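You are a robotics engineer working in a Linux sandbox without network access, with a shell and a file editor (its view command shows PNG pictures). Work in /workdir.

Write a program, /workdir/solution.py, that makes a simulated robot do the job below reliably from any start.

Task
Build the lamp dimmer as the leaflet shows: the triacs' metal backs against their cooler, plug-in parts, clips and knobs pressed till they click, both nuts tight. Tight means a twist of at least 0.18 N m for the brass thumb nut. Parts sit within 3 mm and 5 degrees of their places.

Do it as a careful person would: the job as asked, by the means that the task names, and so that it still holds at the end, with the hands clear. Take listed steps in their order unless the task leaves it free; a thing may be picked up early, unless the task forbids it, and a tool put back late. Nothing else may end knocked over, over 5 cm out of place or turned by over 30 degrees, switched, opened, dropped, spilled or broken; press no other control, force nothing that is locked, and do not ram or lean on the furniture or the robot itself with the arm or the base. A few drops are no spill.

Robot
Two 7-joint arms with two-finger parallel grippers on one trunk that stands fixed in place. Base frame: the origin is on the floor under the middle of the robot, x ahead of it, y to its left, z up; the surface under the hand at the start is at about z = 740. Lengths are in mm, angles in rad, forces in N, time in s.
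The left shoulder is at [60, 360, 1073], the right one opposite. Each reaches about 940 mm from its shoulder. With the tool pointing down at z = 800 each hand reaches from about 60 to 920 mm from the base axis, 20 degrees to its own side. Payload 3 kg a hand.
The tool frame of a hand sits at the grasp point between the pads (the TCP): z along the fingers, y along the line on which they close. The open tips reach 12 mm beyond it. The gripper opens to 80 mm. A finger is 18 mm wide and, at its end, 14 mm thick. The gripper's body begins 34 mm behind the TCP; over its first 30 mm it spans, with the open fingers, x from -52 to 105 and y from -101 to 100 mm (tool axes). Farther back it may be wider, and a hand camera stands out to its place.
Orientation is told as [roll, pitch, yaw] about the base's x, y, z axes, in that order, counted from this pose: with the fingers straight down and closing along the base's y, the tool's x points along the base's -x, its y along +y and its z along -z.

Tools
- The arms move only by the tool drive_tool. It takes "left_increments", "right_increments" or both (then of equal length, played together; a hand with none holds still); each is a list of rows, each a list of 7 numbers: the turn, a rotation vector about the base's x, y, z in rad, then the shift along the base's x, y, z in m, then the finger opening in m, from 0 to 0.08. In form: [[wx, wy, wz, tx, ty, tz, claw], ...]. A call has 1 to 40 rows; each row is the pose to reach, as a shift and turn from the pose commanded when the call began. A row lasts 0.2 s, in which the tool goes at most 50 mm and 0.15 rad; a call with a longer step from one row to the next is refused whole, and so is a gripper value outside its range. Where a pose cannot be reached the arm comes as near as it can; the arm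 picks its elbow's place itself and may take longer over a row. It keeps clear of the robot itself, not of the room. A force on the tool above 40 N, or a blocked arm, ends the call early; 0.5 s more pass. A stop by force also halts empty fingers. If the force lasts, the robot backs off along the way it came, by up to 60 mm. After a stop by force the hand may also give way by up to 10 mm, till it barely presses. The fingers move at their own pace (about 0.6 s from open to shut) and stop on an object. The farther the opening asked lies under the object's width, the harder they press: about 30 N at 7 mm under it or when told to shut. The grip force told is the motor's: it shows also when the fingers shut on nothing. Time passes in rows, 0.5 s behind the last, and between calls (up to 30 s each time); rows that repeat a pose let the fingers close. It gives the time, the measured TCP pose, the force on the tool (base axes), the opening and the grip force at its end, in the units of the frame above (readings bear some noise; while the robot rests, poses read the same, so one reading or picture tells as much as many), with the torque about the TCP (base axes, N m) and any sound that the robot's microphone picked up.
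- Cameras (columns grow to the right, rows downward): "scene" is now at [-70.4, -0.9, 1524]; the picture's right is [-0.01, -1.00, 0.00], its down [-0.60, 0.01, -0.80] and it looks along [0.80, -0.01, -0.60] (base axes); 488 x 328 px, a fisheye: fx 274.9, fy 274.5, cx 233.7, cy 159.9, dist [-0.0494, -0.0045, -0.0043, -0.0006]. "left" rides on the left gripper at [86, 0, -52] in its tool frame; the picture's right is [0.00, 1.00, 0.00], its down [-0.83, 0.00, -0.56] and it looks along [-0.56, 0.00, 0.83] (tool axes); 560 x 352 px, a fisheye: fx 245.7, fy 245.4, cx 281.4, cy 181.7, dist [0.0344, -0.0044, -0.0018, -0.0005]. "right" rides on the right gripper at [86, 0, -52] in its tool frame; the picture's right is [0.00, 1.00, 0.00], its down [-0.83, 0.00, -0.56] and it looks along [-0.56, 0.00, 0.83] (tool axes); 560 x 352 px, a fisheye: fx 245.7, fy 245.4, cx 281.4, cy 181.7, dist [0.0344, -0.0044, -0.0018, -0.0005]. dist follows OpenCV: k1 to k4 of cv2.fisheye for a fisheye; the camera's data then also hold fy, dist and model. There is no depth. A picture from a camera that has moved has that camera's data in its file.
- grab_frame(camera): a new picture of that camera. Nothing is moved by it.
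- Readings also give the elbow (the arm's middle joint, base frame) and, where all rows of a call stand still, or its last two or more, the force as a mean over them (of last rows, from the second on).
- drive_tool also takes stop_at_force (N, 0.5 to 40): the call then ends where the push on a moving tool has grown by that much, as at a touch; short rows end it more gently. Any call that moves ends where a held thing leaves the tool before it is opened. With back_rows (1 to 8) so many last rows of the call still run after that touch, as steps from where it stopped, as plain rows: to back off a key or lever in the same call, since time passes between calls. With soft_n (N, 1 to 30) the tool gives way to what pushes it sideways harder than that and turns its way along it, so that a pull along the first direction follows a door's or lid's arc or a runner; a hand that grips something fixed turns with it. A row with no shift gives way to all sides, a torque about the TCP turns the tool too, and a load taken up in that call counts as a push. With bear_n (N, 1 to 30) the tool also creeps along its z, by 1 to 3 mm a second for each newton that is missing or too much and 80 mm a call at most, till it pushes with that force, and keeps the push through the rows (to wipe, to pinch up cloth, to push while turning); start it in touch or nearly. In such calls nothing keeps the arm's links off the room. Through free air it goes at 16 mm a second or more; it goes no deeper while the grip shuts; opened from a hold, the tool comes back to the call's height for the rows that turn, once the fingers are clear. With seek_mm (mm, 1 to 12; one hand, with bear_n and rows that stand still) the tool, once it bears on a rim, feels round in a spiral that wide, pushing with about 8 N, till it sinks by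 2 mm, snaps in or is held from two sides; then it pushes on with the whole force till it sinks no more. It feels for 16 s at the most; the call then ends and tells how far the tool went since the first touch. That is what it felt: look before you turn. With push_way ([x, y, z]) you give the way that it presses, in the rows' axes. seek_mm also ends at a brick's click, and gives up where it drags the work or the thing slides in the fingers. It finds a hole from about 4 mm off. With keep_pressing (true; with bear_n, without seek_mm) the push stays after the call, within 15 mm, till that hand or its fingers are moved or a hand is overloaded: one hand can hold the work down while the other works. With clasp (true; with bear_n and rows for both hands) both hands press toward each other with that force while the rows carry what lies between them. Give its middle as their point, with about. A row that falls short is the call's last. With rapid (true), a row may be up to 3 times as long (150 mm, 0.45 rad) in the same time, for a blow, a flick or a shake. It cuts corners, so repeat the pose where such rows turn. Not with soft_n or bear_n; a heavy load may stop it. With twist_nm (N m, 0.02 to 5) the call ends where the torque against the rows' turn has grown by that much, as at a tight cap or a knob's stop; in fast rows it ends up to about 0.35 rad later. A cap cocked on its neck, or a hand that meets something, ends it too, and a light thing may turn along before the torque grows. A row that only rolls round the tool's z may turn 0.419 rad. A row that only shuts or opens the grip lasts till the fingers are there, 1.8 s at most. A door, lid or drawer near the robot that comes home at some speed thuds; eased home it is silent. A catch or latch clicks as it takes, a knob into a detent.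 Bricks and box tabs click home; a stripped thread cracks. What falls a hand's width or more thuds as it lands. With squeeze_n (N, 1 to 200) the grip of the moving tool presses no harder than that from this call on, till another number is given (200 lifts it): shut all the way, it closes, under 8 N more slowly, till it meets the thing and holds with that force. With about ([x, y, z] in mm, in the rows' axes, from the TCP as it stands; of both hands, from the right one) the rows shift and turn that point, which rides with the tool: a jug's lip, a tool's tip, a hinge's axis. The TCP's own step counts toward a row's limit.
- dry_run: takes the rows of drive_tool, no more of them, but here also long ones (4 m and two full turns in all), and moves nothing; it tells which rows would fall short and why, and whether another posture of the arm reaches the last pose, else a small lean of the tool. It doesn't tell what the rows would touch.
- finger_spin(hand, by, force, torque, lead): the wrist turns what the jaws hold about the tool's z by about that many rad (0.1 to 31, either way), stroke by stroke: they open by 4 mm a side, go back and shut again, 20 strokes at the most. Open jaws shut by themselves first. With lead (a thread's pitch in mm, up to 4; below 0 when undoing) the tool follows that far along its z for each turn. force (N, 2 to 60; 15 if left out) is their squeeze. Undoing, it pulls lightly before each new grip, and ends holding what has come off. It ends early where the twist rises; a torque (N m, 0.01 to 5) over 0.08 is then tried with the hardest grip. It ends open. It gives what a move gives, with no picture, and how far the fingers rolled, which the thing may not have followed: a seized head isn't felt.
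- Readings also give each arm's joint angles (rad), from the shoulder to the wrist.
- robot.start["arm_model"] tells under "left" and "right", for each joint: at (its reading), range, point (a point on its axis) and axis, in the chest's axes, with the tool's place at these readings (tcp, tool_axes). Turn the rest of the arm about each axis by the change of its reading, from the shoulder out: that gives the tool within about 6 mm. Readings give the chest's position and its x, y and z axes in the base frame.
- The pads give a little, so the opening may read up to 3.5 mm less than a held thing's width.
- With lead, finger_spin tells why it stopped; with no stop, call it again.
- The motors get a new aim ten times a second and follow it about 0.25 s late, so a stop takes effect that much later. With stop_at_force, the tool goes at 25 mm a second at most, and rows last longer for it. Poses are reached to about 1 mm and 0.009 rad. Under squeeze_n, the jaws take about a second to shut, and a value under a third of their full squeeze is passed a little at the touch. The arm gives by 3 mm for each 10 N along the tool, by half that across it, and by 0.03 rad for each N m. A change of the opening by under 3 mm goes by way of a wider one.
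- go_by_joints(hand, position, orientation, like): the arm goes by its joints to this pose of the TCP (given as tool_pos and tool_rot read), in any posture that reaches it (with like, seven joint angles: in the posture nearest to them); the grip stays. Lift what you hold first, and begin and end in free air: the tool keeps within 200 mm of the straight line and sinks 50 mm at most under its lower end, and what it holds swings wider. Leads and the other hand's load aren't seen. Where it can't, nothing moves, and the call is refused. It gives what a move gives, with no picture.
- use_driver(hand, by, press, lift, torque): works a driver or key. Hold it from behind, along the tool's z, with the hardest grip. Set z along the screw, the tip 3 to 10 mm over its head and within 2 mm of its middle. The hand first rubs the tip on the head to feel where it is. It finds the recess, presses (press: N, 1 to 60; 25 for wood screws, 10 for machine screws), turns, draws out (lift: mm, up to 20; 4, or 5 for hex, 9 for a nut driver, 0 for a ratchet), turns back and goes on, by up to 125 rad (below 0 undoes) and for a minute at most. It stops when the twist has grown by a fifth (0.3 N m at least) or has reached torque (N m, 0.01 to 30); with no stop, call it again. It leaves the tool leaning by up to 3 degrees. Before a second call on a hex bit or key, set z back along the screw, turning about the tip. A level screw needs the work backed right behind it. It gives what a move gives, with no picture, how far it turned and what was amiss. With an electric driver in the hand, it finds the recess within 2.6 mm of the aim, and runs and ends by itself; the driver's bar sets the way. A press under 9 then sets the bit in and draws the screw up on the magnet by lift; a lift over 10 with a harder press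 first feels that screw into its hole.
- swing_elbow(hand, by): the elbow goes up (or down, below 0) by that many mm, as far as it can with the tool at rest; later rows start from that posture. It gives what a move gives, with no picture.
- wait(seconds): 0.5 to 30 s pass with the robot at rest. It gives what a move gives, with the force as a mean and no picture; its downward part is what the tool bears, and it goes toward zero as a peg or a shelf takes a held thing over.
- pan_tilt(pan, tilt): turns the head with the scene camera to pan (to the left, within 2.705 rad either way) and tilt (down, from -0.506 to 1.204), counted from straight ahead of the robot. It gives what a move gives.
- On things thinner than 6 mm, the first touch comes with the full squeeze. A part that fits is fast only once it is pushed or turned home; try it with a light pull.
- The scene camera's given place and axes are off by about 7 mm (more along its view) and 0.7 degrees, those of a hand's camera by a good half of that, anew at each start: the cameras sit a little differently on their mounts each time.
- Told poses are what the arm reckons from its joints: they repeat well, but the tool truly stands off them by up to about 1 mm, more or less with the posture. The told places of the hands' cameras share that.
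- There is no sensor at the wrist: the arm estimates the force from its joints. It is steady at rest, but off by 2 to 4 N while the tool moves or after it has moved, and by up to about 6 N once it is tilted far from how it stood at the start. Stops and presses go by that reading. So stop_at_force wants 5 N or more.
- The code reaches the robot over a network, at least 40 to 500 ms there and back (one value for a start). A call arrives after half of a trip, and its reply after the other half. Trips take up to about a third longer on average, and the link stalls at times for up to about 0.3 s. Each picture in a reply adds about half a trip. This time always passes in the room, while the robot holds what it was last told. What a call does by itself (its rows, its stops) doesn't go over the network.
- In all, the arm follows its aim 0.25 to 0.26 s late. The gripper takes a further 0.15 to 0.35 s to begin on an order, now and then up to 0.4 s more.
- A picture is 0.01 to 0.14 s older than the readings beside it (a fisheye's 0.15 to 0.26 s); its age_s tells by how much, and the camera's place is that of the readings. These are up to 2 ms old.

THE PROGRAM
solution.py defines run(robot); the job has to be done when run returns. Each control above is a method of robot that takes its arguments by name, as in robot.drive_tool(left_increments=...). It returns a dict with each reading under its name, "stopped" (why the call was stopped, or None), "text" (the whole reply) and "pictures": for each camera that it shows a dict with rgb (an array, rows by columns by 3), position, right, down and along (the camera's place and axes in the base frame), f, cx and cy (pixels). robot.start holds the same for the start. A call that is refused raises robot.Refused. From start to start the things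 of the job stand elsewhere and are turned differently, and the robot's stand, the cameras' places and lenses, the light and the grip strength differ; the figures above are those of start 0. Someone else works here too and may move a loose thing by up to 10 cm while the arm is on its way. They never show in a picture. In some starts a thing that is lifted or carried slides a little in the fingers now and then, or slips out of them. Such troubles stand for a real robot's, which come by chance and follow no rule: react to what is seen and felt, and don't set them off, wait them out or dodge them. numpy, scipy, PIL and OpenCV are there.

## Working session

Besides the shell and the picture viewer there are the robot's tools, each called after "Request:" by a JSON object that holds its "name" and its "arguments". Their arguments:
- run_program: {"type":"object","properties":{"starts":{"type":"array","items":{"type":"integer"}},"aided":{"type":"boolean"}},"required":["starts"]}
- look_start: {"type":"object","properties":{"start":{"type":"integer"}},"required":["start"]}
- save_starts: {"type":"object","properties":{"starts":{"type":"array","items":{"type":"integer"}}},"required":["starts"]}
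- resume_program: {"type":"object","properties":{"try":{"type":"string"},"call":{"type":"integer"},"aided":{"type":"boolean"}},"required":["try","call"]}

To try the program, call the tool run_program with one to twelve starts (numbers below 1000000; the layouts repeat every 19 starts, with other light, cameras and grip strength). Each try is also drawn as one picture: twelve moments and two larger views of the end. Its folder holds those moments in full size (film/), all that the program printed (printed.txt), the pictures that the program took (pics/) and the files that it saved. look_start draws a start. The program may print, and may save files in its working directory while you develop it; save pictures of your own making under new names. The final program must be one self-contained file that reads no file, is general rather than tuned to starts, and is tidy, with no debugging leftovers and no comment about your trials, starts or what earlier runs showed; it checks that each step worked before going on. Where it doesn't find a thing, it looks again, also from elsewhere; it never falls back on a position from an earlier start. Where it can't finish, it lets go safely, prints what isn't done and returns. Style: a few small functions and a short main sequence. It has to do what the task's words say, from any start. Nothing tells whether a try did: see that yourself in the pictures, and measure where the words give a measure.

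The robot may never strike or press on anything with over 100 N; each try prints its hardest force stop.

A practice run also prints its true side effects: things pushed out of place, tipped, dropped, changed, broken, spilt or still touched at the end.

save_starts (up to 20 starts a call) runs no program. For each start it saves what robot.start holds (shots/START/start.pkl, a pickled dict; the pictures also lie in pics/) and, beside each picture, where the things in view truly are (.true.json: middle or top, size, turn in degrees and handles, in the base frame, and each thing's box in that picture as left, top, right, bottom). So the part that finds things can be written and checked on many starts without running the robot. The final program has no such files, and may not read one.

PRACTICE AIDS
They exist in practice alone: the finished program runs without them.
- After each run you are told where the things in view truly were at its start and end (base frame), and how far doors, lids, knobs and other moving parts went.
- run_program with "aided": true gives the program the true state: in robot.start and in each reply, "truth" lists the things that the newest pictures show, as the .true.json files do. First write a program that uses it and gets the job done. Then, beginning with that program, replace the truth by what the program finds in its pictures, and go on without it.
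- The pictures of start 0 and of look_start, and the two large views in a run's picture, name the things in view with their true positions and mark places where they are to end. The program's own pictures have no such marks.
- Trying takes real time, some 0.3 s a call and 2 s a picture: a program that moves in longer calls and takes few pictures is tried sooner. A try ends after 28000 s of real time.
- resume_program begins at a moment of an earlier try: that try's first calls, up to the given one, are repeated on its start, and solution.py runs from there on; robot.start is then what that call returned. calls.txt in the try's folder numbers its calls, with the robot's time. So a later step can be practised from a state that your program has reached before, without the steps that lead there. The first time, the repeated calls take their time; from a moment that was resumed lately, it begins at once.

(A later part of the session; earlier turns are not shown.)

```bash
cd /workdir; cat src/d_kinds.py src/e_arm.py
```

```text
# ---------------------------------------------------------------- the kinds of parts

class Kind:
    """A kind of part.

    It is looked for by a colour, at some heights over the mat, leaning by up to tilt; folds turns about z
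    leave it the same. Its seats lie in the board's frame; entry is how far over a seat it first touches."""

    def __init__(self, name, shape, colour, heights, tilt, folds, seats, entry, clicks=False):
        self.name, self.shape, self.colour, self.heights = name, shape, COLOUR[colour], heights
        self.folds, self.entry, self.clicks, self.large = folds, entry, clicks, shape.radius > 60
        self.seats = [shift(seats[0] * side, *seats[1:]) for side in (BOTH if seats[0] else (1,))]
        self.same = np.array([turn('z', 360 * k / folds) for k in range(folds)])
        marks = np.vstack([s.corners for s in shape.solids if s.colour == colour][:1 if colour == 'green' else None])
        self.mark, self.reach = (marks.min(0) + marks.max(0)) / 2, np.sqrt(np.sort(np.ptp(marks, axis=0))[1:].prod()) / 3.5
        step = 8 if self.large else 20
        ups = np.vstack([[0, 0, 1], directions(41000 // step ** 2)])
        ups = np.array([frame(up) for up in ups[ups[:, 2] >= np.cos(np.radians(tilt))]])
        self.turns = (ups[:, None] @ [turn('z', a) for a in range(0, 360 // folds, step)]).reshape(-1, 4, 4) @ shift(*-self.mark)


# In the order of the leaflet.
KINDS = {kind.name: kind for kind in (
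    Kind('board', BOARD, 'green', (8,), 22, 1, (0, 0, 0), 68),
    Kind('triac', TRIAC, 'slate', (-2, 26), 180, 1, (22, 26, 14), 12, clicks=True),
    Kind('cooler', COOLER, 'black', (8, 26), 180, 1, (0, 41.3, 0), 21),
    Kind('clip', CLIP, 'blue', (-2, 8), 180, 2, (22, 27.7, 21.2), 14, clicks=True),
    Kind('choke', CHOKE, 'coil', (-2, 8, 17), 180, 2, (58, -4, 9.1), 8, clicks=True),
    Kind('fuse', FUSE, 'red', (-2, 8, 17), 180, 2, (0, -43, 9.1), 8, clicks=True),
    Kind('capacitor', CAPACITOR, 'yellow', (-2, 8, 17), 180, 2, (21, -11, 9.1), 8, clicks=True),
    Kind('cover', COVER, 'black', (86,), 1, 1, (0, 0, -9.8), 83),
    Kind('nut', NUT, 'brass', (-2, 8), 180, 18, (85, 0, 58.2), 8),
    Kind('knob', KNOB, 'black', (-2, 8), 180, 18, (40, -43, 61), 12, clicks=True))}


class Part(Thing):
    """A part of the dimmer, with how well the pictures agreed with its pose."""

    def __init__(self, kind, T):
        super().__init__(kind.shape, T)
        self.kind, self.built_in, self.score, self.colour_fit, self.edge_fit = kind, False, 0, 0, 0

    @property
    def mark(self):
        return apply(self.T, self.kind.mark[None])[0]

    @property
    def is_there(self):
        return self.edge_fit > .25 and self.colour_fit > .5 and self.edge_fit + self.colour_fit / 8 > .52


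class Ground:
    """The heights of the fixed things, to tell how well a pose rests on them."""

    def __init__(self, kit):
        grid = np.stack([*np.meshgrid(np.arange(-600., 600, 2), np.arange(-300., 500, 2), indexing='ij')], -1).reshape(-1, 2)
        things = [Thing(shape, np.eye(4)) for shape in (KIT, *HOLDERS)]
        depth = cast(things, np.c_[grid + 1, np.full(len(grid), 200.)], np.tile([0., 0, -1], (len(grid), 1)))[0]
        height = np.maximum(200 - depth, -8).reshape(600, 400)
        self.low, self.high, self.back = cv2.erode(height, np.ones((4, 4))), cv2.dilate(height, np.ones((5, 5))), inv(kit)
        self.kit = kit

    def prior(self, shape):
        """A cost for poses that sink into the ground or hang over it; pins may stick in foam."""
        points = shape.wire[::len(shape.wire) // 120 + 1]

        def cost(poses):
            x, y, z = np.moveaxis(apply(self.back @ poses, points), -1, 0)
            cell = np.clip(x / 2 + 300, 0, 599).astype(int), np.clip(y / 2 + 150, 0, 399).astype(int)
            sunk = (np.minimum(self.low[cell], np.where(points[:, 2] < -1.7, 0, 99)) - z).max(1)
            hung = (z - self.high[cell]).min(1)
            return -min(shape.radius, 25) * (np.clip(sunk - .7, 0, 20) * 3 + np.clip(hung - 1.2, 0, 4) * 1.5)
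        return cost


CUBE = np.array([pose(axes=axes) for axes in Rotation.create_group('O').as_matrix()])


def settle(kind, poses, patches, views, things, prior, *leeway):
    """Lays the first few different poses exactly on the edges; returns them as parts, best first."""
    parts, reaches = [], (6, 4, 3, 2, 2) if kind.shape.radius > 40 else (3, 2, 2)
    for _ in range(3):
        if len(poses):
            T, evidence = measure(Thing(kind.shape, poses[0]), views, things, *leeway, reaches=reaches)
            poses = poses[apart(poses[:, None] @ kind.same, poses[0])[1].min(1) > 15]
            part, (gain, area) = Part(kind, T), fitness(kind.shape, patches, T[None])[:, 0]
            part.score, part.colour_fit, part.edge_fit = gain + prior(T[None])[0], gain / (area + 20), evidence.sum() / (len(evidence) + 10)
            parts.append(part)
    parts.sort(key=lambda part: -part.score)
    return parts[:1] + [part for part in parts if apart(part.T @ kind.same, parts[0].T)[1].min() > 25]


def track(part, views, things, mm=1., degrees=2., axes=np.eye(4)):
    """The part where the views show it: likely within the spreads of where it was, but maybe several times as far."""
    patches = [Patch(view, part.middle, part.shape.radius + 8 * np.max(mm) + 4, things) for view in views]
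    centre, spread = pose(part.middle, axes[:3, :3]), spreads(mm, degrees)

    def prior(poses):
        change = inv(centre) @ poses @ inv(part.T) @ centre
        step = np.c_[change[:, :3, 3], Rotation.from_matrix(change[:, :3, :3]).as_rotvec()]
        return -1.5 * part.shape.radius * np.log1p((step / spread) ** 2 / 2).sum(1)

    steps = RANDOM.normal(size=(800, 6)) * spread ** 2 / spreads(np.max(mm), np.max(degrees)) * np.linspace(0, 6, 800)[:, None]
    poses, _ = climb(part.shape, patches, centre @ nudge(steps) @ inv(centre) @ part.T, np.max(mm), np.max(degrees), prior, 5, 14)
    return settle(part.kind, poses, patches, views, things, prior, mm, np.divide(degrees, 2), axes)[0]


def scan(kind, place, views, things, prior):
    """Rough poses, in any turn, of a part whose coloured body lies near a place; also their scores and the patches."""
    patches = [Patch(view, place, norm(kind.shape.corners - kind.mark).max() + kind.reach + 6, things) for view in views]
    return *climb(kind.shape, patches, shift(*place) @ kind.turns, kind.reach * .6, 5 if kind.large else 12, prior, 8, 24 if kind.large else 12), patches


def discover(guess, views, things, prior):
    """The likely poses of a part that lies near a guess, in any turn, as parts."""
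    kind, large = guess.kind, guess.kind.large
    poses, _, patches = scan(kind, guess.mark, views, things, prior)
    flips = shift(*kind.mark) @ (np.array([turn('z', 0), turn('z', 180)]) if large else CUBE) @ shift(*-kind.mark)
    starts = [poses, poses[0] @ flips, guess.T @ flips, shift(*Part(kind, poses[0]).mark) @ kind.turns]
    poses, _ = climb(kind.shape, patches, np.vstack(starts), kind.reach * .3, 4 if large else 9, prior, 14, 20)
    return settle(kind, poses, patches, views, things, prior)


def warm_places(kinds, views, things, kit, levels):
    """Places where the kinds' colours show in all views and nothing known explains them."""
    xs, ys = np.arange(-560., 560, 3), np.arange(-200., 290, 3)
    planes = {z: apply(kit, np.stack([*np.meshgrid(xs, ys, indexing='ij'), np.full((len(xs), len(ys)), z)], -1))
              for kind in kinds for z in kind.heights + levels}
    heat, weights = {(kind, z): 0 for kind in kinds for z in kind.heights + levels}, dict.fromkeys(planes, .05)
    for view in views:
        grid = np.stack(np.meshgrid(*(np.arange(0., size, 2) for size in view.rgb.shape[1::-1])), -1)
        _, depth, gain = gains(view, view.rays(grid), things)
        for z, points in planes.items():
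            where, far = (view.project(points) / 2).astype(np.float32), norm(points - view.eye)
            weight = (cv2.remap(depth.reshape(grid.shape[:2]), where, None, cv2.INTER_NEAREST) > far - 25) * (250 / far) ** 3
            weights[z] = weights[z] + weight
            for kind in (kind for kind in kinds if (kind, z) in heat):
                heat[kind, z] += weight * cv2.remap(np.maximum(gain[:, kind.colour], -.5).reshape(grid.shape[:2]), where, None, cv2.INTER_LINEAR)
    sky = points.reshape(-1, 3) + [0, 0, 400 - z]
    roof = 400 - cast(things, sky, np.tile([0., 0, -1], (len(sky), 1)))[0].reshape(len(xs), len(ys))
    for kind in kinds:
        heights = kind.heights + levels
        maps = np.array([cv2.GaussianBlur(heat[kind, z] / weights[z], None, kind.reach / 4) * (roof < z + 5) * (z in kind.heights or roof > 11)
                         for z in heights])
        top, reach = maps.max(0), 2 * int(kind.reach / 2) + 3
        peaks = np.argwhere((top == cv2.dilate(top, np.ones((reach, reach)))) & (top > .1))
        for i, j in sorted(peaks, key=lambda peak: -top[tuple(peak)])[:2 * len(kind.seats) + 8]:
            yield kind, planes[heights[maps[:, i, j].argmax()]][i, j]


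def best_views(views, place, things, count):
    """The nearest views in which nothing known hides a place."""
    def hidden(view):
        return cast(things + view.hands, view.eye, unit(place - view.eye)[None])[0][0] < norm(place - view.eye) - 15
    return sorted((view for view in views if view.shows(view.project(place), 15) and not hidden(view)),
                  key=lambda view: norm(place - view.eye))[:count]


def spot(wanted, views, things, ground, levels=(), ruled_out=()):
    """Finds parts of the wanted kinds, which are listed once for each part; on the kit also at more levels."""
    guesses, found, wanted = [], [], list(wanted)
    for kind, place in warm_places(list(dict.fromkeys(wanted)), views, things, ground.kit, levels):
        near = best_views(views, place, things, 5)
        if near:
            poses, score, _ = scan(kind, place, near, things, ground.prior(kind.shape))
            guesses.append((score[0], Part(kind, poses[0]), near))
    for score, part, near in sorted(guesses, key=lambda guess: -guess[0]):
        if part.kind in wanted and score > 100 and not overlaps(part, found):
            part = discover(part, near, things + found, ground.prior(part.shape))[0]
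            if part.is_there and not overlaps(part, found + things + [old for old in ruled_out if old.kind is part.kind]):
                wanted.remove(part.kind)
                found.append(part)
    return found


def overlaps(part, others):
    others = [other for other in others if other.shape is LEAFLET or isinstance(other, Part) and other.shape is not COVER]
    return any(norm(part.middle - other.middle) < 10 for other in others) or gaps(part.shape, part.T[None], others)[0] < -3


# ---------------------------------------------------------------- arms

DOWN = pose(axes=np.diag([-1., 1., -1.]))


class Arm:
    """One arm: its kinematics, its moves and its camera."""

    def __init__(self, robot, side):
        self.robot, self.side, self.sign = robot, side, 1 if side == 'left' else -1
        model, chest = robot.start['arm_model'][side], pose(robot.start['chest position'], np.array(robot.start['chest axes']).T)
        self.zero, self.limits = np.array(model['at']), np.array(model['range'])
        self.pivots, self.axes = apply(chest, np.array(model['point'])), unit(np.array(model['axis']) @ chest[:3, :3].T)
        self.rest = chest @ pose(model['tcp'], np.array(model['tool_axes']).T)
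        self.cross = np.cross(np.eye(3), self.axes[:, None])
        self.held, self.grip = None, np.eye(4)
        self.read(robot.start)
        self.aim, self.opening = self.T, self.width
        self.mount, self.white = inv(self.T) @ camera_pose(robot.start['pictures'][side]), np.ones(3)

    def read(self, reply):
        def value(name):
            return np.array(reply[f'{self.side}_{name}'], float)
        self.reply, self.q, self.width = reply, value('joint angles'), float(value('width'))
        self.T = pose(value('tool_pos'), Rotation.from_euler('xyz', value('tool_rot')).as_matrix()) @ DOWN
        self.force, self.squeeze = value('ft_force'), float(value('grip_force'))
        if self.held:
            self.held.T = self.T @ self.grip
        return reply

    def frames(self, q):
        """For rows of joint angles: the tool's poses, the joints' places and their axes."""
        angle = (q - self.zero)[..., None, None]
        steps = np.zeros(q.shape + (4, 4))
        steps[..., :3, :3] = np.eye(3) + np.sin(angle) * self.cross + (1 - np.cos(angle)) * (self.cross @ self.cross)
        steps[..., :3, 3], steps[..., 3, 3] = self.pivots - (steps[..., :3, :3] @ self.pivots[..., None])[..., 0], 1
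        for k in range(1, 7):
            steps[:, k] = steps[:, k - 1] @ steps[:, k]
        turns = steps[..., :3, :3]
        return steps[:, 6] @ self.rest, (turns @ self.pivots[..., None])[..., 0] + steps[..., :3, 3], (turns @ self.axes[..., None])[..., 0]

    def solve(self, poses, near=None):
        """Joint angles for each pose, with the elbow up, and a cost that is infinite out of reach."""
        seeds = np.array([[0, .3, 0, 1.8, 0, 1.2, roll] for roll in (-2.7, -.8, 1.1)])
        q = np.tile(seeds, (len(poses), 1)) if near is None else np.array(np.broadcast_to(near, (len(poses), 7)))
        goal = np.repeat(poses, len(q) // len(poses), 0)
        low, high = self.limits[:, 0] + .12, self.limits[:, 1] - .12
        low[3] = .7
        liked, stiff = np.array([0, 0, 0, 2, 0, 1.1, -.8]), np.array([.05, .02, 1, .02, .05, .05, .01])
        for damping in np.geomspace(.02, 2e-5, 22):
            tool, pivots, axes = self.frames(q)
            twist = np.cross(tool[:, :3, :3], goal[:, :3, :3], axis=1).sum(2) / 2
            miss = np.c_[(goal[:, :3, 3] - tool[:, :3, 3]) / 300, unit(twist) * np.radians(apart(tool, goal)[1])[:, None]]
            slopes = np.concatenate([np.cross(axes, tool[:, None, :3, 3] - pivots) / 300, axes], 2)
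            over = q - np.clip(q, low + .15, high - .15)
            weight = damping * (stiff + .2 + 20 * (over != 0))
            pull = damping * (stiff * (liked - q) - 20 * over)
            step = np.linalg.solve(slopes @ slopes.swapaxes(1, 2) + weight[:, None] * np.eye(7),
                                   slopes @ miss[..., None] + pull[..., None])[..., 0]
            q = np.clip(q + step * np.minimum(1, .5 / (np.abs(step).max(1, keepdims=True) + 1e-9)), low, high)
        mm, degrees = apart(self.frames(q)[0], goal)
        cost = np.abs(q[:, 2]) + .1 * np.abs(q - self.q).sum(1) + 3 * np.abs(q - np.clip(q, low + .25, high - .25)).sum(1)
        cost = np.where((mm < 1.5) & (degrees < .5), cost, np.inf).reshape(len(poses), -1)
        row, best = np.arange(len(poses)), cost.argmin(1)
        return q.reshape(len(poses), -1, 7)[row, best], cost[row, best]

    def links(self, q):
        """Poses of balls that cover the arm from the elbow to the wrist."""
        pivots = self.frames(q)[1]
        places = pivots[:, 3, None] + (pivots[:, 5] - pivots[:, 3])[:, None] * np.linspace(0, 1, 6)[:, None]
        return nudge(np.concatenate([places, 0 * places], 2).reshape(-1, 6))

    def body(self):
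        """The hand and the arm as things."""
        return [Thing(hand(round(self.width * 2) / 2), self.T)] + [Thing(LINK, T) for T in self.links(self.q[None])]

    def room(self, q, things, limit=25., tools=None, load=True):
        """How far the hand, its load and the arm stay from the things at rows of joint angles."""
        tools = self.frames(q)[0] if tools is None else tools
        gap = np.minimum(gaps(hand(round(self.width)), tools, things, limit),
                         gaps(LINK, self.links(q), things, limit).reshape(len(q), -1).min(1))
        if self.held and load:
            gap = np.minimum(gap, gaps(self.held.shape, tools @ self.grip, things, limit))
        return gap

    def swing(self, T, q):
        """Goes to a pose by the joints."""
        with warnings.catch_warnings():
            warnings.simplefilter('ignore')
            angles = Rotation.from_matrix((T @ DOWN)[:3, :3]).as_euler('xyz')
        try:
            reply = self.read(self.robot.go_by_joints(hand=self.side, position=T[:3, 3].tolist(),
                                                      orientation=angles.tolist(), like=q.tolist()))
        except self.robot.Refused as refusal:
            raise Trouble(f'the {self.side} arm cannot go there: {refusal}')
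        self.aim = self.T if reply['stopped'] else T
        if reply['stopped']:
            raise Trouble(f'the {self.side} arm was stopped: {reply["stopped"]}')

    def move(self, *poses, opening=None, pace=35., rest=0, **options):
        """Drives the tool along straight lines through the poses; returns the reply."""
        self.opening = self.opening if opening is None else float(np.clip(opening, 0, 80))
        start, path = self.aim, [self.aim]
        for T in poses:
            last = path[-1]
            spin = Rotation.from_matrix(T[:3, :3] @ last[:3, :3].T).as_rotvec()
            count = int(max(norm(T[:3, 3] - last[:3, 3]) / pace, norm(spin) / .12)) + 1
            path += [pose(last[:3, 3] + (T[:3, 3] - last[:3, 3]) * k, Rotation.from_rotvec(spin * k).as_matrix() @ last[:3, :3])
                     for k in np.arange(1, count + 1) / count]
        rows = [[*Rotation.from_matrix(T[:3, :3] @ start[:3, :3].T).as_rotvec().tolist(),
                 *((T[:3, 3] - start[:3, 3]) / 1000).tolist(), self.opening / 1000]
                for T in (path[1:] or path) + path[-1:] * rest]
        if len(rows) > 40:
            raise Trouble('the way is too long for one move')
        reply = self.read(self.robot.drive_tool(**{f'{self.side}_increments': rows}, **options))
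        gave_way = reply['stopped'] or 'bear_n' in options or 'soft_n' in options or apart(self.T, path[-1])[0] > 8
        self.aim = self.T if gave_way else path[-1]
        return reply

    def steer(self, T, **options):
        """Goes straight to a pose and takes up what the arm falls short of it."""
        for _ in range(3):
            self.move(T @ inv(self.T) @ self.aim, pace=15, rest=1, **options)
            mm, degrees = apart(self.T, T)
            if self.reply['stopped'] or mm < .2 and degrees < .3:
                break
        return self.reply

    def look(self, hands):
        picture = self.robot.grab_frame(camera=self.side)['pictures'][self.side]
        view = View(picture, self.T @ self.mount, hands, self.white)
        view.arm, view.tool = self, self.T
        return view


def camera_pose(picture):
    u, _, v = np.linalg.svd(np.array([picture['right'], picture['down'], picture['along']]).T)
    return pose(picture['position'], u @ v)
```

```bash
cd /workdir; cat src/f_cell.py src/g_grips.py
```

```text
# ---------------------------------------------------------------- the work place

class Cell:
    """The two arms and all that is known to stand on the bench."""

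    def __init__(self, robot):
        self.robot, self.arms = robot, [Arm(robot, 'left'), Arm(robot, 'right')]
        self.kit, self.fixed, self.parts, self.leaflet, self.ground = np.eye(4), [], [], [], None

    @property
    def built(self):
        return [part for part in self.parts if part.built_in]

    @property
    def loose(self):
        return [part for part in self.parts if not part.built_in]

    def set_kit(self, T):
        self.kit, self.fixed = T, [Thing(shape, T) for shape in (KIT, TABLE, WALL, *HOLDERS)]

    def things(self, *left_out):
        return [t for t in self.fixed + self.leaflet + self.parts if t not in left_out]

    def other(self, arm):
        return self.arms[1 - self.arms.index(arm)]

    def obstacles(self, arm):
        return self.things(arm.held) + self.other(arm).body()

    def look(self, arm):
        return arm.look(arm.body()[:1] + self.other(arm).body())

    def home(self, arm):
        return shift(430, 350 * arm.sign, 1030) @ DOWN

    def park(self, arm):
        if apart(arm.T, self.home(arm))[0] > 10:
            self.travel(arm, self.home(arm))

    def travel(self, arm, T, q=None):
        """Takes the hand through free air to a pose, by a way that is clear."""
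        if q is None:
            q, cost = (a[0] for a in arm.solve(T[None]))
            if np.isinf(cost):
                raise Trouble(f'a pose is out of reach of the {arm.side} arm')
        things = self.obstacles(arm)
        ends = arm.room(np.array([arm.q, q]), things, 18)
        for route in self.routes(arm, T, q):
            stops = [arm.q, *route, q]
            path = np.vstack([np.linspace(a, b, int(np.abs(b - a) @ [40, 40, 25, 30, 12, 12, 6]) + 2) for a, b in zip(stops, stops[1:])])
            if arm.room(path, things, 18).min() >= ends.min() - 1.5:
                for stop in route:
                    arm.swing(arm.frames(stop[None])[0][0], stop)
                return arm.swing(T, q)
        raise Trouble(f'no clear way for the {arm.side} arm')

    def routes(self, arm, T, q):
        """Lists of stops on the way, from the straight way to wide detours."""
        yield []
        for lift, back in ((70, 0), (140, 40), (60, 120), (220, 100)):
            inward = [unit(arm.pivots[0, :2] - P[:2, 3]) * back for P in (arm.T, T)]
            raised = np.array([shift(*way, lift) @ P for way, P in zip(inward, (arm.T, T))])
            (first, last), cost = arm.solve(raised, np.array([arm.q, q]))
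            home = arm.solve(self.home(arm)[None])[0][0]
            yield from ([first], [last], [first, last], [first, home, last])

    def viewpoint(self, arm, target, near, seen=(), along=(0, 0, 0), avoid=()):
        """A pose from which the camera sees the target points well, unlike the views seen, and along a line."""
        centre = target.mean(0)
        tools = VIEW_TURNS.copy()
        sight = (tools @ arm.mount)[:, :3, :3] @ VIEW_SPOTS[:, :, None]
        distance = VIEW_RANGES * near
        tools[:, :3, 3] = centre - sight[..., 0] * distance[:, None] - tools[:, :3, :3] @ arm.mount[:3, 3]
        cost = 2.5 * np.log(VIEW_RANGES) + apart(tools, arm.T)[1] / 150 + 2 * (1 - VIEW_SPOTS[:, 2]) + (1 + tools[:, 2, 2])
        cost -= 4 * np.abs(sight[..., 0] @ along)
        for view in seen:
            cost += 4 * np.clip((sight[..., 0] @ unit(centre - view.eye)) ** 2 - .35, 0, 1)
        eyes = np.repeat((tools @ arm.mount)[:, :3, 3], len(target), 0)
        rays = np.tile(target, (len(tools), 1)) - eyes
        hidden = cast(self.obstacles(arm), eyes, unit(rays))[0] < norm(rays) - 2
        cost += 5 * hidden.reshape(len(tools), -1).mean(1)
        things = self.obstacles(arm) + list(avoid)
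        for chunk in np.array_split(np.argsort(cost), len(cost) // 60):
            chunk = chunk[gaps(hand(round(arm.width)), tools[chunk], things, 20) >= 20]
            if len(chunk):
                q, strain = arm.solve(tools[chunk])
                total = np.where(arm.room(q, things, 20) >= 18, cost[chunk] + strain, np.inf)
                if np.isfinite(total.min()):
                    return tools[chunk[total.argmin()]], q[total.argmin()]
        raise Trouble('no place to look from')


VIEW_TURNS, VIEW_SPOTS, VIEW_RANGES = (np.array(column) for column in zip(*[
    (turn('z', yaw) @ turn('y', pitch) @ DOWN, unit(np.array([across, down, 1])), far)
    for yaw in range(0, 360, 30) for pitch in (-35, -15, 5, 25) for across in (-.5, 0, .5) for down in (-.35, .05)
    for far in (1, 1.25, 1.55, 1.9, 2.3)]))


# ---------------------------------------------------------------- first look round

def ground_map(views, T, xs, ys, value):
    """The mean over the views of a value of the colours, on a grid in the plane z = 0 of a frame."""
    points = apply(T, np.stack([*np.meshgrid(xs, ys, indexing='ij'), np.zeros((len(xs), len(ys)))], -1))
    total, count = 0, 1e-3
    for view in views:
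        pixels = view.project(points)
        total, count = total + value(view.colours(pixels)) * view.shows(pixels), count + view.shows(pixels)
    return total / count


def blueness(rgb):
    return np.clip(np.log((np.abs(rgb[..., 2]) + 8) / (np.abs(rgb[..., 0]) + 8)), -.3, .7)


def find_pale(views, T, xs, ys, yaws, outside):
    """The pose, in a plane, at which pale turns into the table's blue along an outline.

    outside(points) tells how far points lie outside of the outline."""
    blue = cv2.GaussianBlur(ground_map(views, T, xs, ys, blueness).astype(np.float32), None, 1.5)
    grid = np.stack(np.meshgrid(np.arange(-420., 421, 4), np.arange(-420., 421, 4), indexing='ij'), -1)
    best = []
    for yaw in yaws:
        far = outside(grid @ turn('z', yaw)[:2, :2])
        rim = np.sign(far) * (np.abs(far) < 26)
        answer = cv2.filter2D(blue - blue.mean(), -1, rim.astype(np.float32), borderType=cv2.BORDER_CONSTANT)
        i, j = np.unravel_index(answer.argmax(), answer.shape)
        best.append((answer.max(), xs[i], ys[j], yaw))
    _, x, y, yaw = max(best)
    return T @ shift(x, y) @ turn('z', yaw)


def find_kit(views):
    return find_pale(views, shift(z=748), np.arange(150., 1200, 4), np.arange(-750., 750, 4), range(-114, -65, 3),
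                     lambda p: (np.abs(p) - [380, 150]).max(-1))


def find_leaflet(views, kit):
    return find_pale(views, kit @ shift(z=-8), np.arange(-500., 500, 4), np.arange(156., 480, 4), range(-30, 31, 2),
                     lambda p: np.maximum(np.abs(p[..., 0]) - 210, -p[..., 1]) + 99 * (p[..., 1] > 50))


def balance(cell, arm, views):
    """Scales the camera's colours so that the mat is white."""
    points = apply(cell.kit, np.array([(x, y, 0.) for x in range(-360, 361, 15) for y in range(-135, 136, 15) if abs(x) > 130 or abs(y) > 95]))
    seen = np.vstack([view.colours(view.project(points)[None])[0][view.shows(view.project(points))] for view in views])
    light = np.argsort(seen.sum(1))[int(.5 * len(seen)):int(.9 * len(seen))]
    arm.white = np.median(seen[light], 0)
    for view in views:
        view.rgb /= arm.white.astype(np.float32)


def centre_on_pads(arm, views):
    """Shifts the camera's mount till the pads fall on what is dark in all its pictures."""
    steps = np.array(list(itertools.product(np.arange(-15, 15.1, 1.5), repeat=3)))
    score = 0
    for view in views:
        pads = Thing(view.hands[0].shape, np.eye(4))
        camera, view.T = view.T, arm.mount
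        point, _, normal, contrast = outline(view, pads, [], 80)
        view.T = camera
        pixels = view.pixels(apply(inv(arm.mount), point) - steps[:, None])
        light = View.colours(view, (pixels + 2 * normal)).mean(-1) - View.colours(view, (pixels - 2 * normal)).mean(-1)
        score = score + np.clip(light, -.3, .3) @ np.sign(contrast.mean(1))
    arm.mount = arm.mount @ shift(*steps[score.argmax()])


def calibrate(cell, views):
    """Finds the kit's pose and how the cameras sit, from the edges of the kit and of the fingers."""
    def placed(step):
        return cell.kit @ nudge(step[:6]), [arm.mount @ nudge(s) for arm, s in zip(cell.arms, step[6:].reshape(2, 6))]

    def sights(step):
        (kit, mounts), rows = placed(step), []
        for view in views:
            camera, kit_things = view.tool @ mounts[cell.arms.index(view.arm)], [Thing(KIT, kit), Thing(TABLE, kit)]
            rows += [(view, camera, kit_things[0], kit_things[1:] + view.hands), (view, camera, view.hands[0], kit_things)]
        return rows

    for spread, reaches in (([10, 10, 1, 1e-6, 1e-6, .03] + ([1.5] * 3 + [.01] * 3) * 2, (12, 9, 6, 4)),
                            ([3, 3, 1, 1e-6, 1e-6, .01] + ([2] * 3 + [.01] * 3) * 2, (3, 3, 2, 2))):
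        step, evidence = adjust(sights, spread, reaches)
        kit, (cell.arms[0].mount, cell.arms[1].mount) = placed(step)
        cell.set_kit(kit)
    for view in views:
        view.T = view.tool @ view.arm.mount
    return evidence.mean()


def sweep(cell, arm, shifted=0):
    """Pictures from above of the arm's half of the bench, with the fingers at several openings."""
    cell.park(cell.other(arm))
    views = []
    for x, y, yaw, opening in ((360, -210, 0, 80), (380, -50, 0, 80), (200, -40, 0, 55), (170, -210, 0, 55),
                               (0, -150, 0, 30), (110, -20, 75, 80)):
        eye = apply(cell.kit, np.array([[-arm.sign * (x + shifted), y + shifted, 225.]]))[0]
        tools = np.array([turn('z', -arm.sign * yaw) @ turn('y', pitch) @ DOWN for pitch in (8, 0, -8, -16, -24)])
        tools[:, :3, 3] = eye - tools[:, :3, :3] @ arm.mount[:3, 3]
        q, cost = arm.solve(tools)
        good = np.flatnonzero(np.isfinite(cost) & (arm.room(q, cell.obstacles(arm)) > 15))
        if len(good):
            if abs(opening - arm.opening) > 1:
                arm.move(opening=opening)
            cell.travel(arm, tools[good[0]], q[good[0]])
            views.append(cell.look(arm))
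    return views


def get_bearings(cell):
    """Finds the kit and calibrates the cameras; returns pictures of the whole bench."""
    start = cell.robot.start['pictures']
    first = [View(picture, camera_pose(picture), [], np.ones(3)) for picture in start.values()]
    cell.set_kit(find_kit(first))
    cell.leaflet = [Thing(LEAFLET, cell.kit @ shift(x, 180, -8)) for x in (-400, 0, 400)]
    views = []
    for arm in cell.arms:
        own = sweep(cell, arm)
        balance(cell, arm, own)
        centre_on_pads(arm, own)
        views += own
    if calibrate(cell, views) < .3:
        raise Trouble('the kit is not where the pictures seemed to show it')
    cell.leaflet, cell.ground = [Thing(LEAFLET, find_leaflet(views, cell.kit))], Ground(cell.kit)
    return views


# ---------------------------------------------------------------- choosing grips

def across(axis, middle, size, turned=np.eye(4), cost=0.):
    """A block of a part that the fingers can take across one of its axes."""
    T = {'x': turn('z', -90), 'y': np.eye(4), 'z': turn('x', 90)}[axis]
    return shift(*middle) @ turned @ T, np.abs(T[:3, :3].T @ size), cost


HOLDS = dict(
    board=[across('y', (0, -11, 4.6), (60, 10.3, 9))]
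    + [hold for s in BOTH for hold in (across('x', (58 * s, -4, 4.6), (12.3, 27, 9)), across('y', (22 * s, 26, 7), (21, 9.2, 14)))],
    cover=[across('y', (0, 7, 88), (66, 12, 10))],
    cooler=[across('y', (0, 0, 23), (20, 24, 16)), across('x', (0, 2, 23), (19.5, 20, 16), cost=.5), across('z', (0, -10.5, 25), (90, 3, 20))]
    + [hold for s in BOTH for hold in (across('x', (42 * s, 1.5, 7), (8, 21, 14)), across('y', (40 * s, 0, 23), (12, 24, 16)),
                                       across('y', (42 * s, 1.5, 7), (8, 21, 14)), across('x', (39.6 * s, 2, 23), (12.8, 20, 16)))],
    triac=[across(axis, (0, 0, 10.5), (16, 5, 21)) for axis in 'xy'],
    clip=[across(axis, (0, 0, 20.3), (14, 5.3, 10)) for axis in 'xy'] + [across('x', (0, 0, 8), (14, 12, 14), cost=3)],
    choke=[across('x', (0, 0, 16), (11, 21, 21)), across('y', (0, 0, 1.6), (15, 28, 3))]
    + [across('y', (0, 0, 16), (10, 25, 7), turn('x', a)) for a in range(-45, 46, 15)],
    fuse=[across(axis, (0, 0, 9), (24, 10, 18)) for axis in 'xyz'],
    capacitor=[across(axis, (0, 0, 9.5), (26, 10, 19)) for axis in 'xyz'],
    nut=[across('y', (0, 0, 10), (7, 26, 10))],
    knob=[across('y', (0, 0, 8.5), (7, 23, 17))])


@functools.lru_cache(maxsize=None)
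def grips(kind):
    """The ways to hold a kind of part: the tool's poses in its frame, the widths, and how poor each hold is."""
    rows = []
    for H, (a, width, b), extra in HOLDS[kind.name]:
        face = np.stack(np.meshgrid(np.arange(.5 - a / 2, a / 2), 0, np.arange(.5 - b / 2, b / 2)), -1).reshape(-1, 3)
        flips = (0, 180) if kind.folds == 1 or H[2, 1] > .9 else (0,)
        for angle in range(0, 360, 10):
            T = H @ turn('y', angle)
            (x, _, z), weight = apply(turn('y', -angle), face).T, apply(inv(T), kind.mark[None])[0]
            for aside in np.arange(-int(x.max() / 4), int(x.max() / 4) + 1) * 4.:
                under = np.abs(x - aside) < 8.3
                for depth in (5, 7, 9, 12, 16):
                    tips = z[under].min() + depth
                    touch = np.c_[x, z][under & (z < tips - 1) & (z > tips - 17)]
                    if len(touch) > 20 and tips < z.max() + 9:
                        lever = norm(np.r_[touch.mean(0), 0] - weight[[0, 2, 1]]) / np.sqrt(kind.shape.radius)
                        cost = extra + 4 / norm(touch.std(0)) + 40 / len(touch) + .3 * lever + abs(aside - touch[:, 0].mean()) / 12
                        rows += [(T @ shift(aside, 0, tips - 12.1) @ turn('z', flip), round(width), cost) for flip in flips]
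    G, width, cost = (np.array(column) for column in zip(*rows))
    free = clearance(G[:, None] @ [shift(z=-back) for back in (0, 10)], width + 3, [Thing(kind.shape, np.eye(4))]) > .6
    return G[free], width[free], cost[free]


def clearance(paths, openings, things, limit=5.):
    """The least gap between the things and the hand along each path of tool poses."""
    gap = np.full(len(paths), float(limit))
    for opening, step in itertools.product(np.unique(openings), range(paths.shape[1])):
        rows = np.flatnonzero((openings == opening) & (gap > 0))
        if len(rows):
            gap[rows] = np.minimum(gap[rows], gaps(hand(int(opening)), paths[rows, step], things, limit))
    return gap


def tilt(tools):
    return np.degrees(np.arccos(np.clip(-tools[..., 2, 2], -1, 1)))


class Grip:
    """An arm, the pose of its tool in the part's frame, the part's width there, and where the tool is to go."""

    def __init__(self, arm, G, width, cost=0., tool=None, number=None, opening=None):
        self.arm, self.G, self.width, self.cost, self.tool, self.number = arm, G, width, cost, tool, number
        self.opening = opening or width + 8

    def changed(self, **values):
        return Grip(**{**vars(self), **values})

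    @property
    def seat(self):
        return self.tool @ inv(self.G)


def options(cell, part, T, lifts, most_tilt, favoured=()):
    """The grips with which the arms can come to a part at a pose, and lift it from there; best first."""
    G, width, cost = grips(part.kind)
    number, things = np.tile(np.arange(len(G)), part.kind.folds), cell.things(part)
    G, width = (part.kind.same[:, None] @ G).reshape(-1, 4, 4), width[number]
    tools = T @ G
    cost = np.where(tilt(tools) <= most_tilt, cost[number] + (tilt(tools) / 40) ** 2 + .3 * RANDOM.random(len(G)), np.inf)
    cost[apply(tools, hand(20).corners)[..., 2].min(1) < cell.kit[2, 3] - 7.5] = np.inf
    rows = np.argsort(cost - 3 * np.isin(number, favoured))[:min(np.isfinite(cost).sum(), 1400)]
    paths = np.concatenate([tools[rows, None] @ [shift(z=-back) for back in (0, 12, 30, 60)],
                            [shift(z=up) for up in lifts] @ tools[rows, None]], 1)
    gap = clearance(paths, width[rows] + 4, things, 6)
    rows, paths, gap = rows[gap > 1], paths[gap > 1], gap[gap > 1]
    roomy = clearance(paths, width[rows] + 9, things, 2) >= np.minimum(gap, 2)
    cost[rows] += 4 / gap - .6 * roomy
    found = []
    for arm in cell.arms if len(rows) else []:
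        q, strain = arm.solve(tools[rows])
        strain += arm.solve(shift(z=max(lifts)) @ tools[rows], q)[1] + arm.solve(tools[rows] @ shift(z=-60), q)[1]
        strain[gaps(LINK, arm.links(q), things, 12).reshape(len(q), -1).min(1) < 12] = np.inf
        found += [Grip(arm, G[k], width[k], cost[k] + more / 6, tools[k], number[k], width[k] + 4 + 5 * wide)
                  for k, more, wide in zip(rows, strain, roomy) if np.isfinite(more)]
    return sorted(found, key=lambda grip: grip.cost)


def pick_options(cell, part, favoured=()):
    return options(cell, part, part.T, (30, 70), 55, favoured)


def seat_options(cell, part, seat):
    """All grips from which an arm can seat the part, each with the tool's best pose at the seat."""
    found = options(cell, part, seat, (10, 22, part.kind.entry + 35), 2 if part.shape is NUT else 45)
    best = {(grip.arm, grip.number): grip for grip in found[::-1]}
    return [grip.changed(G=same @ grip.G) for grip in best.values() for same in part.kind.same]


def between_hands(pairs):
    """For pairs of grips: the least gap when either hand opens and backs off while the other holds the part."""
    gap, backs = np.full(len(pairs), 6.), [shift(z=-back) for back in (0, 18, 45)]
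    for order in pairs, [pair[::-1] for pair in pairs]:
        paths = np.array([inv(holding.G) @ leaving.G for holding, leaving in order])[:, None] @ backs
        held, opened = np.array([(holding.width, leaving.width + 8) for holding, leaving in order]).T
        for width in np.unique(held):
            rows = np.flatnonzero((held == width) & (gap > 0))
            gap[rows] = np.minimum(gap[rows], clearance(paths[rows], opened[rows], [Thing(hand(int(width)), np.eye(4))], 6))
    return gap


def pairings(firsts, seconds, worst=np.inf):
    """The pairs of grips in which one hand can take the part from the other, with their costs; best first."""
    def column(grips, value):
        return np.array([value(grip) for grip in grips], float)

    if not firsts or not seconds:
        return []
    facing = column(firsts, lambda grip: grip.G[:3, 2]) @ column(seconds, lambda grip: grip.G[:3, 2]).T
    cost = column(firsts, lambda grip: grip.cost)[:, None] + column(seconds, lambda grip: grip.cost) + 2 + 3 * np.clip(facing + .5, 0, 1)
    cost[(facing > -.1) | (column(firsts, lambda grip: grip.arm.sign)[:, None] == column(seconds, lambda grip: grip.arm.sign))] = np.inf
    rows, found = np.flatnonzero(cost + 1 < worst), []
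    rows = rows[np.argsort(cost.ravel()[rows] + 1.2 * np.log(RANDOM.random(len(rows))))][:12000]
    for chunk in np.split(rows, range(1000, len(rows), 1000)) if len(rows) else []:
        pairs = [(firsts[row // len(seconds)], seconds[row % len(seconds)]) for row in chunk]
        found += [(total + 8 / gap - 1, *pair) for total, gap, pair in zip(cost.ravel()[chunk], between_hands(pairs), pairs) if gap > 1.5]
        if len(found) > 150:
            break
    return sorted((pairing for pairing in found if pairing[0] < worst), key=lambda pairing: pairing[0])


def meeting(cell, part, first, second):
    """The part's pose low over the mat at which both arms can hold it, with their joint angles, or None."""
    left, right = (grip.G[:3, 2] for grip in sorted((first, second), key=lambda grip: -grip.arm.sign))
    y = unit(right - left)
    x = unit(np.cross(y, -(left + right) + [.001, .002, .003]))
    upright = inv(pose(part.shape.middle, np.c_[x, y, np.cross(x, y)]))
    poses = np.array([pose(apply(cell.kit, np.array([[0, -115., height]]))[0]) @ turn('z', yaw) @ turn('x', roll) @ turn('y', pitch) @ upright
                      for height in (140, 210) for yaw in (-35, 0, 35) for roll in (-20, 0, 20) for pitch in range(0, 360, 30)])
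    cost, angles = (poses[:, 2, 3] - cell.kit[2, 3]) / 70, []
    for grip in first, second:
        q, strain = grip.arm.solve(poses @ grip.G)
        cost += strain + grip.arm.solve(poses @ grip.G @ shift(z=-70), q)[1] + tilt(poses @ grip.G) / 45
        angles.append(q)
    for k in np.argsort(cost)[:min(np.isfinite(cost).sum(), 40)]:
        (a, b), (qa, qb) = (first.arm, second.arm), (q[k:k + 1] for q in angles)
        things = cell.things(part)
        if min(a.room(qa, things + [Thing(LINK, T) for T in b.links(qb)], load=False)[0],
               b.room(qb, things + [Thing(LINK, T) for T in a.links(qa)], load=False)[0]) >= 20:
            return poses[k], qa[0], qb[0]


def plan(cell, part, places):
    """The grip that takes a part and the grip that seats it, which may be the other hand's; or None."""
    picks, best = pick_options(cell, part, [place.number for place in places]), {(place.arm, place.number): place for place in places}
    direct = [(pick.cost + best[pick.arm, pick.number].cost, pick, best[pick.arm, pick.number]) for pick in picks if (pick.arm, pick.number) in best]
    cost, pick, place = min(direct, key=lambda choice: choice[0], default=(np.inf, None, None))
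    for _, first, second in pairings(picks[:600], [] if part.kind.large else places, cost - 2)[:60:4]:
        if meeting(cell, part, first, second):
            return first, second
    return pick and (pick, place.changed(G=pick.G))


# ---------------------------------------------------------------- choosing free places

@functools.lru_cache(maxsize=None)
def hand_room(radius):
    return Shape([drum(0, 0, 2 * radius, 3, 45, 'hand', faint=True), drum(0, 0, min(5 * radius, 210), 45, 150, 'hand', faint=True)], 50)


def lowest(part, T):
    return apply(T, part.shape.corners)[..., 2].min(-1)


def freedom(cell, part, poses):
    """A mark for how much room a hand would have round the part at each pose."""
    feet = np.array([shift(*(T @ shift(*part.shape.middle))[:2, 3], lowest(part, T)) for T in poses])
    rings = sum(gaps(hand_room(round(part.shape.radius) + more), feet, cell.things(part), 1) > 0 for more in (0, 5, 10, 16, 22))
    return rings + gaps(part.shape, poses, [other for other in cell.loose if other is not part], 60) / 30


def free_place(cell, arm):
    """The tool's pose at which the held part, leaning as it does now, hangs just over a free place of the mat."""
    part, things = arm.held, cell.obstacles(arm)
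    spots = apply(cell.kit, np.array([(x, y, 0.) for x in range(-340, 341, 20) for y in range(-115, 116, 23)]))
    poses = np.array([shift(*spot) @ turn('z', RANDOM.uniform(-1, 1) * (25 if part.kind.large else 100)) @ shift(*-part.middle) @ part.T
                      for spot in spots])
    poses[:, 2, 3] += cell.kit[2, 3] - lowest(part, poses)
    cost = norm(spots - part.middle) / 200 + norm(spots - arm.pivots[0]) / 200 - freedom(cell, part, poses)
    poses = shift(z=18 if part.kind.large else 8) @ poses
    q, strain = arm.solve(poses @ inv(arm.grip))
    cost = np.where(arm.room(q, things, 3) >= 2, cost + strain / 2, np.inf)
    if np.isinf(cost.min()):
        raise Trouble(f'no place to put the {part.kind.name} down')
    return poses[cost.argmin()] @ inv(arm.grip)


def touches(cell, part, top, ways=(np.eye(4),), least_gap=1.):
    """The arms and poses with which shut fingertips can press on a point of a part and go on along ways; best first."""
    tools = np.array([shift(*top) @ turn('z', yaw) @ turn('y', lean) @ DOWN @ shift(z=-12.1) for yaw in range(0, 360, 15) for lean in (0, -12, 12, -25, 25)])
    paths = np.concatenate([np.array(ways) @ tools[:, None], [shift(z=up) for up in (15, 50)] @ tools[:, None]], 1)
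    gap, found = clearance(paths, np.zeros(len(tools)), cell.things(part)), []
    for arm in cell.arms:
        q, strain = arm.solve(tools)
        strain += arm.solve(ways[-1] @ tools, q)[1] + arm.solve(shift(z=50) @ tools, q)[1]
        cost = strain / 6 + tilt(tools) / 12 + 3 / np.maximum(gap, .5)
        found += [(cost[k], arm, tools[k]) for k in np.flatnonzero(np.isfinite(cost) & (gap > least_gap))]
    return [touch[1:] for touch in sorted(found, key=lambda touch: touch[0])]


def top_of(part):
    """The point of a part's upper side that lies over its coloured body."""
    above = part.mark + [0, 0, 100]
    return above - [0, 0, min(cast([part], above, np.array([[0., 0, -1]]))[0][0], 100)]


def way_out(cell, part):
    """An arm, the pose of its tool and a shift with which the fingertips drag a part to where it has more room; or None."""
    steps = np.array([shift(far * np.cos(way), far * np.sin(way)) for way in np.radians(range(0, 360, 20)) for far in (15, 28, 45, 70)])
    shares = np.linspace(0, 1, 9)[:, None, None]
    paths = np.eye(4) + (steps[:, None] - np.eye(4)) * shares
    gap = gaps(part.shape, (shift(z=3) @ paths @ part.T).reshape(-1, 4, 4), cell.things(part), 1).reshape(len(steps), -1)
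    on_table = apply(inv(cell.kit) @ steps, part.middle[None])[:, 0, 1] > -180
    gain = freedom(cell, part, steps @ part.T) - freedom(cell, part, part.T[None]) - norm(steps[:, :3, 3]) / 60 + RANDOM.random(len(steps))
    for k in np.argsort(-gain)[:40]:
        if on_table[k] and gap[k].min() > min(gap[k, 0], 0) - .5:
            for arm, tool in touches(cell, part, top_of(part), paths[k, ::2], -.5):
                return arm, tool, steps[k]
```

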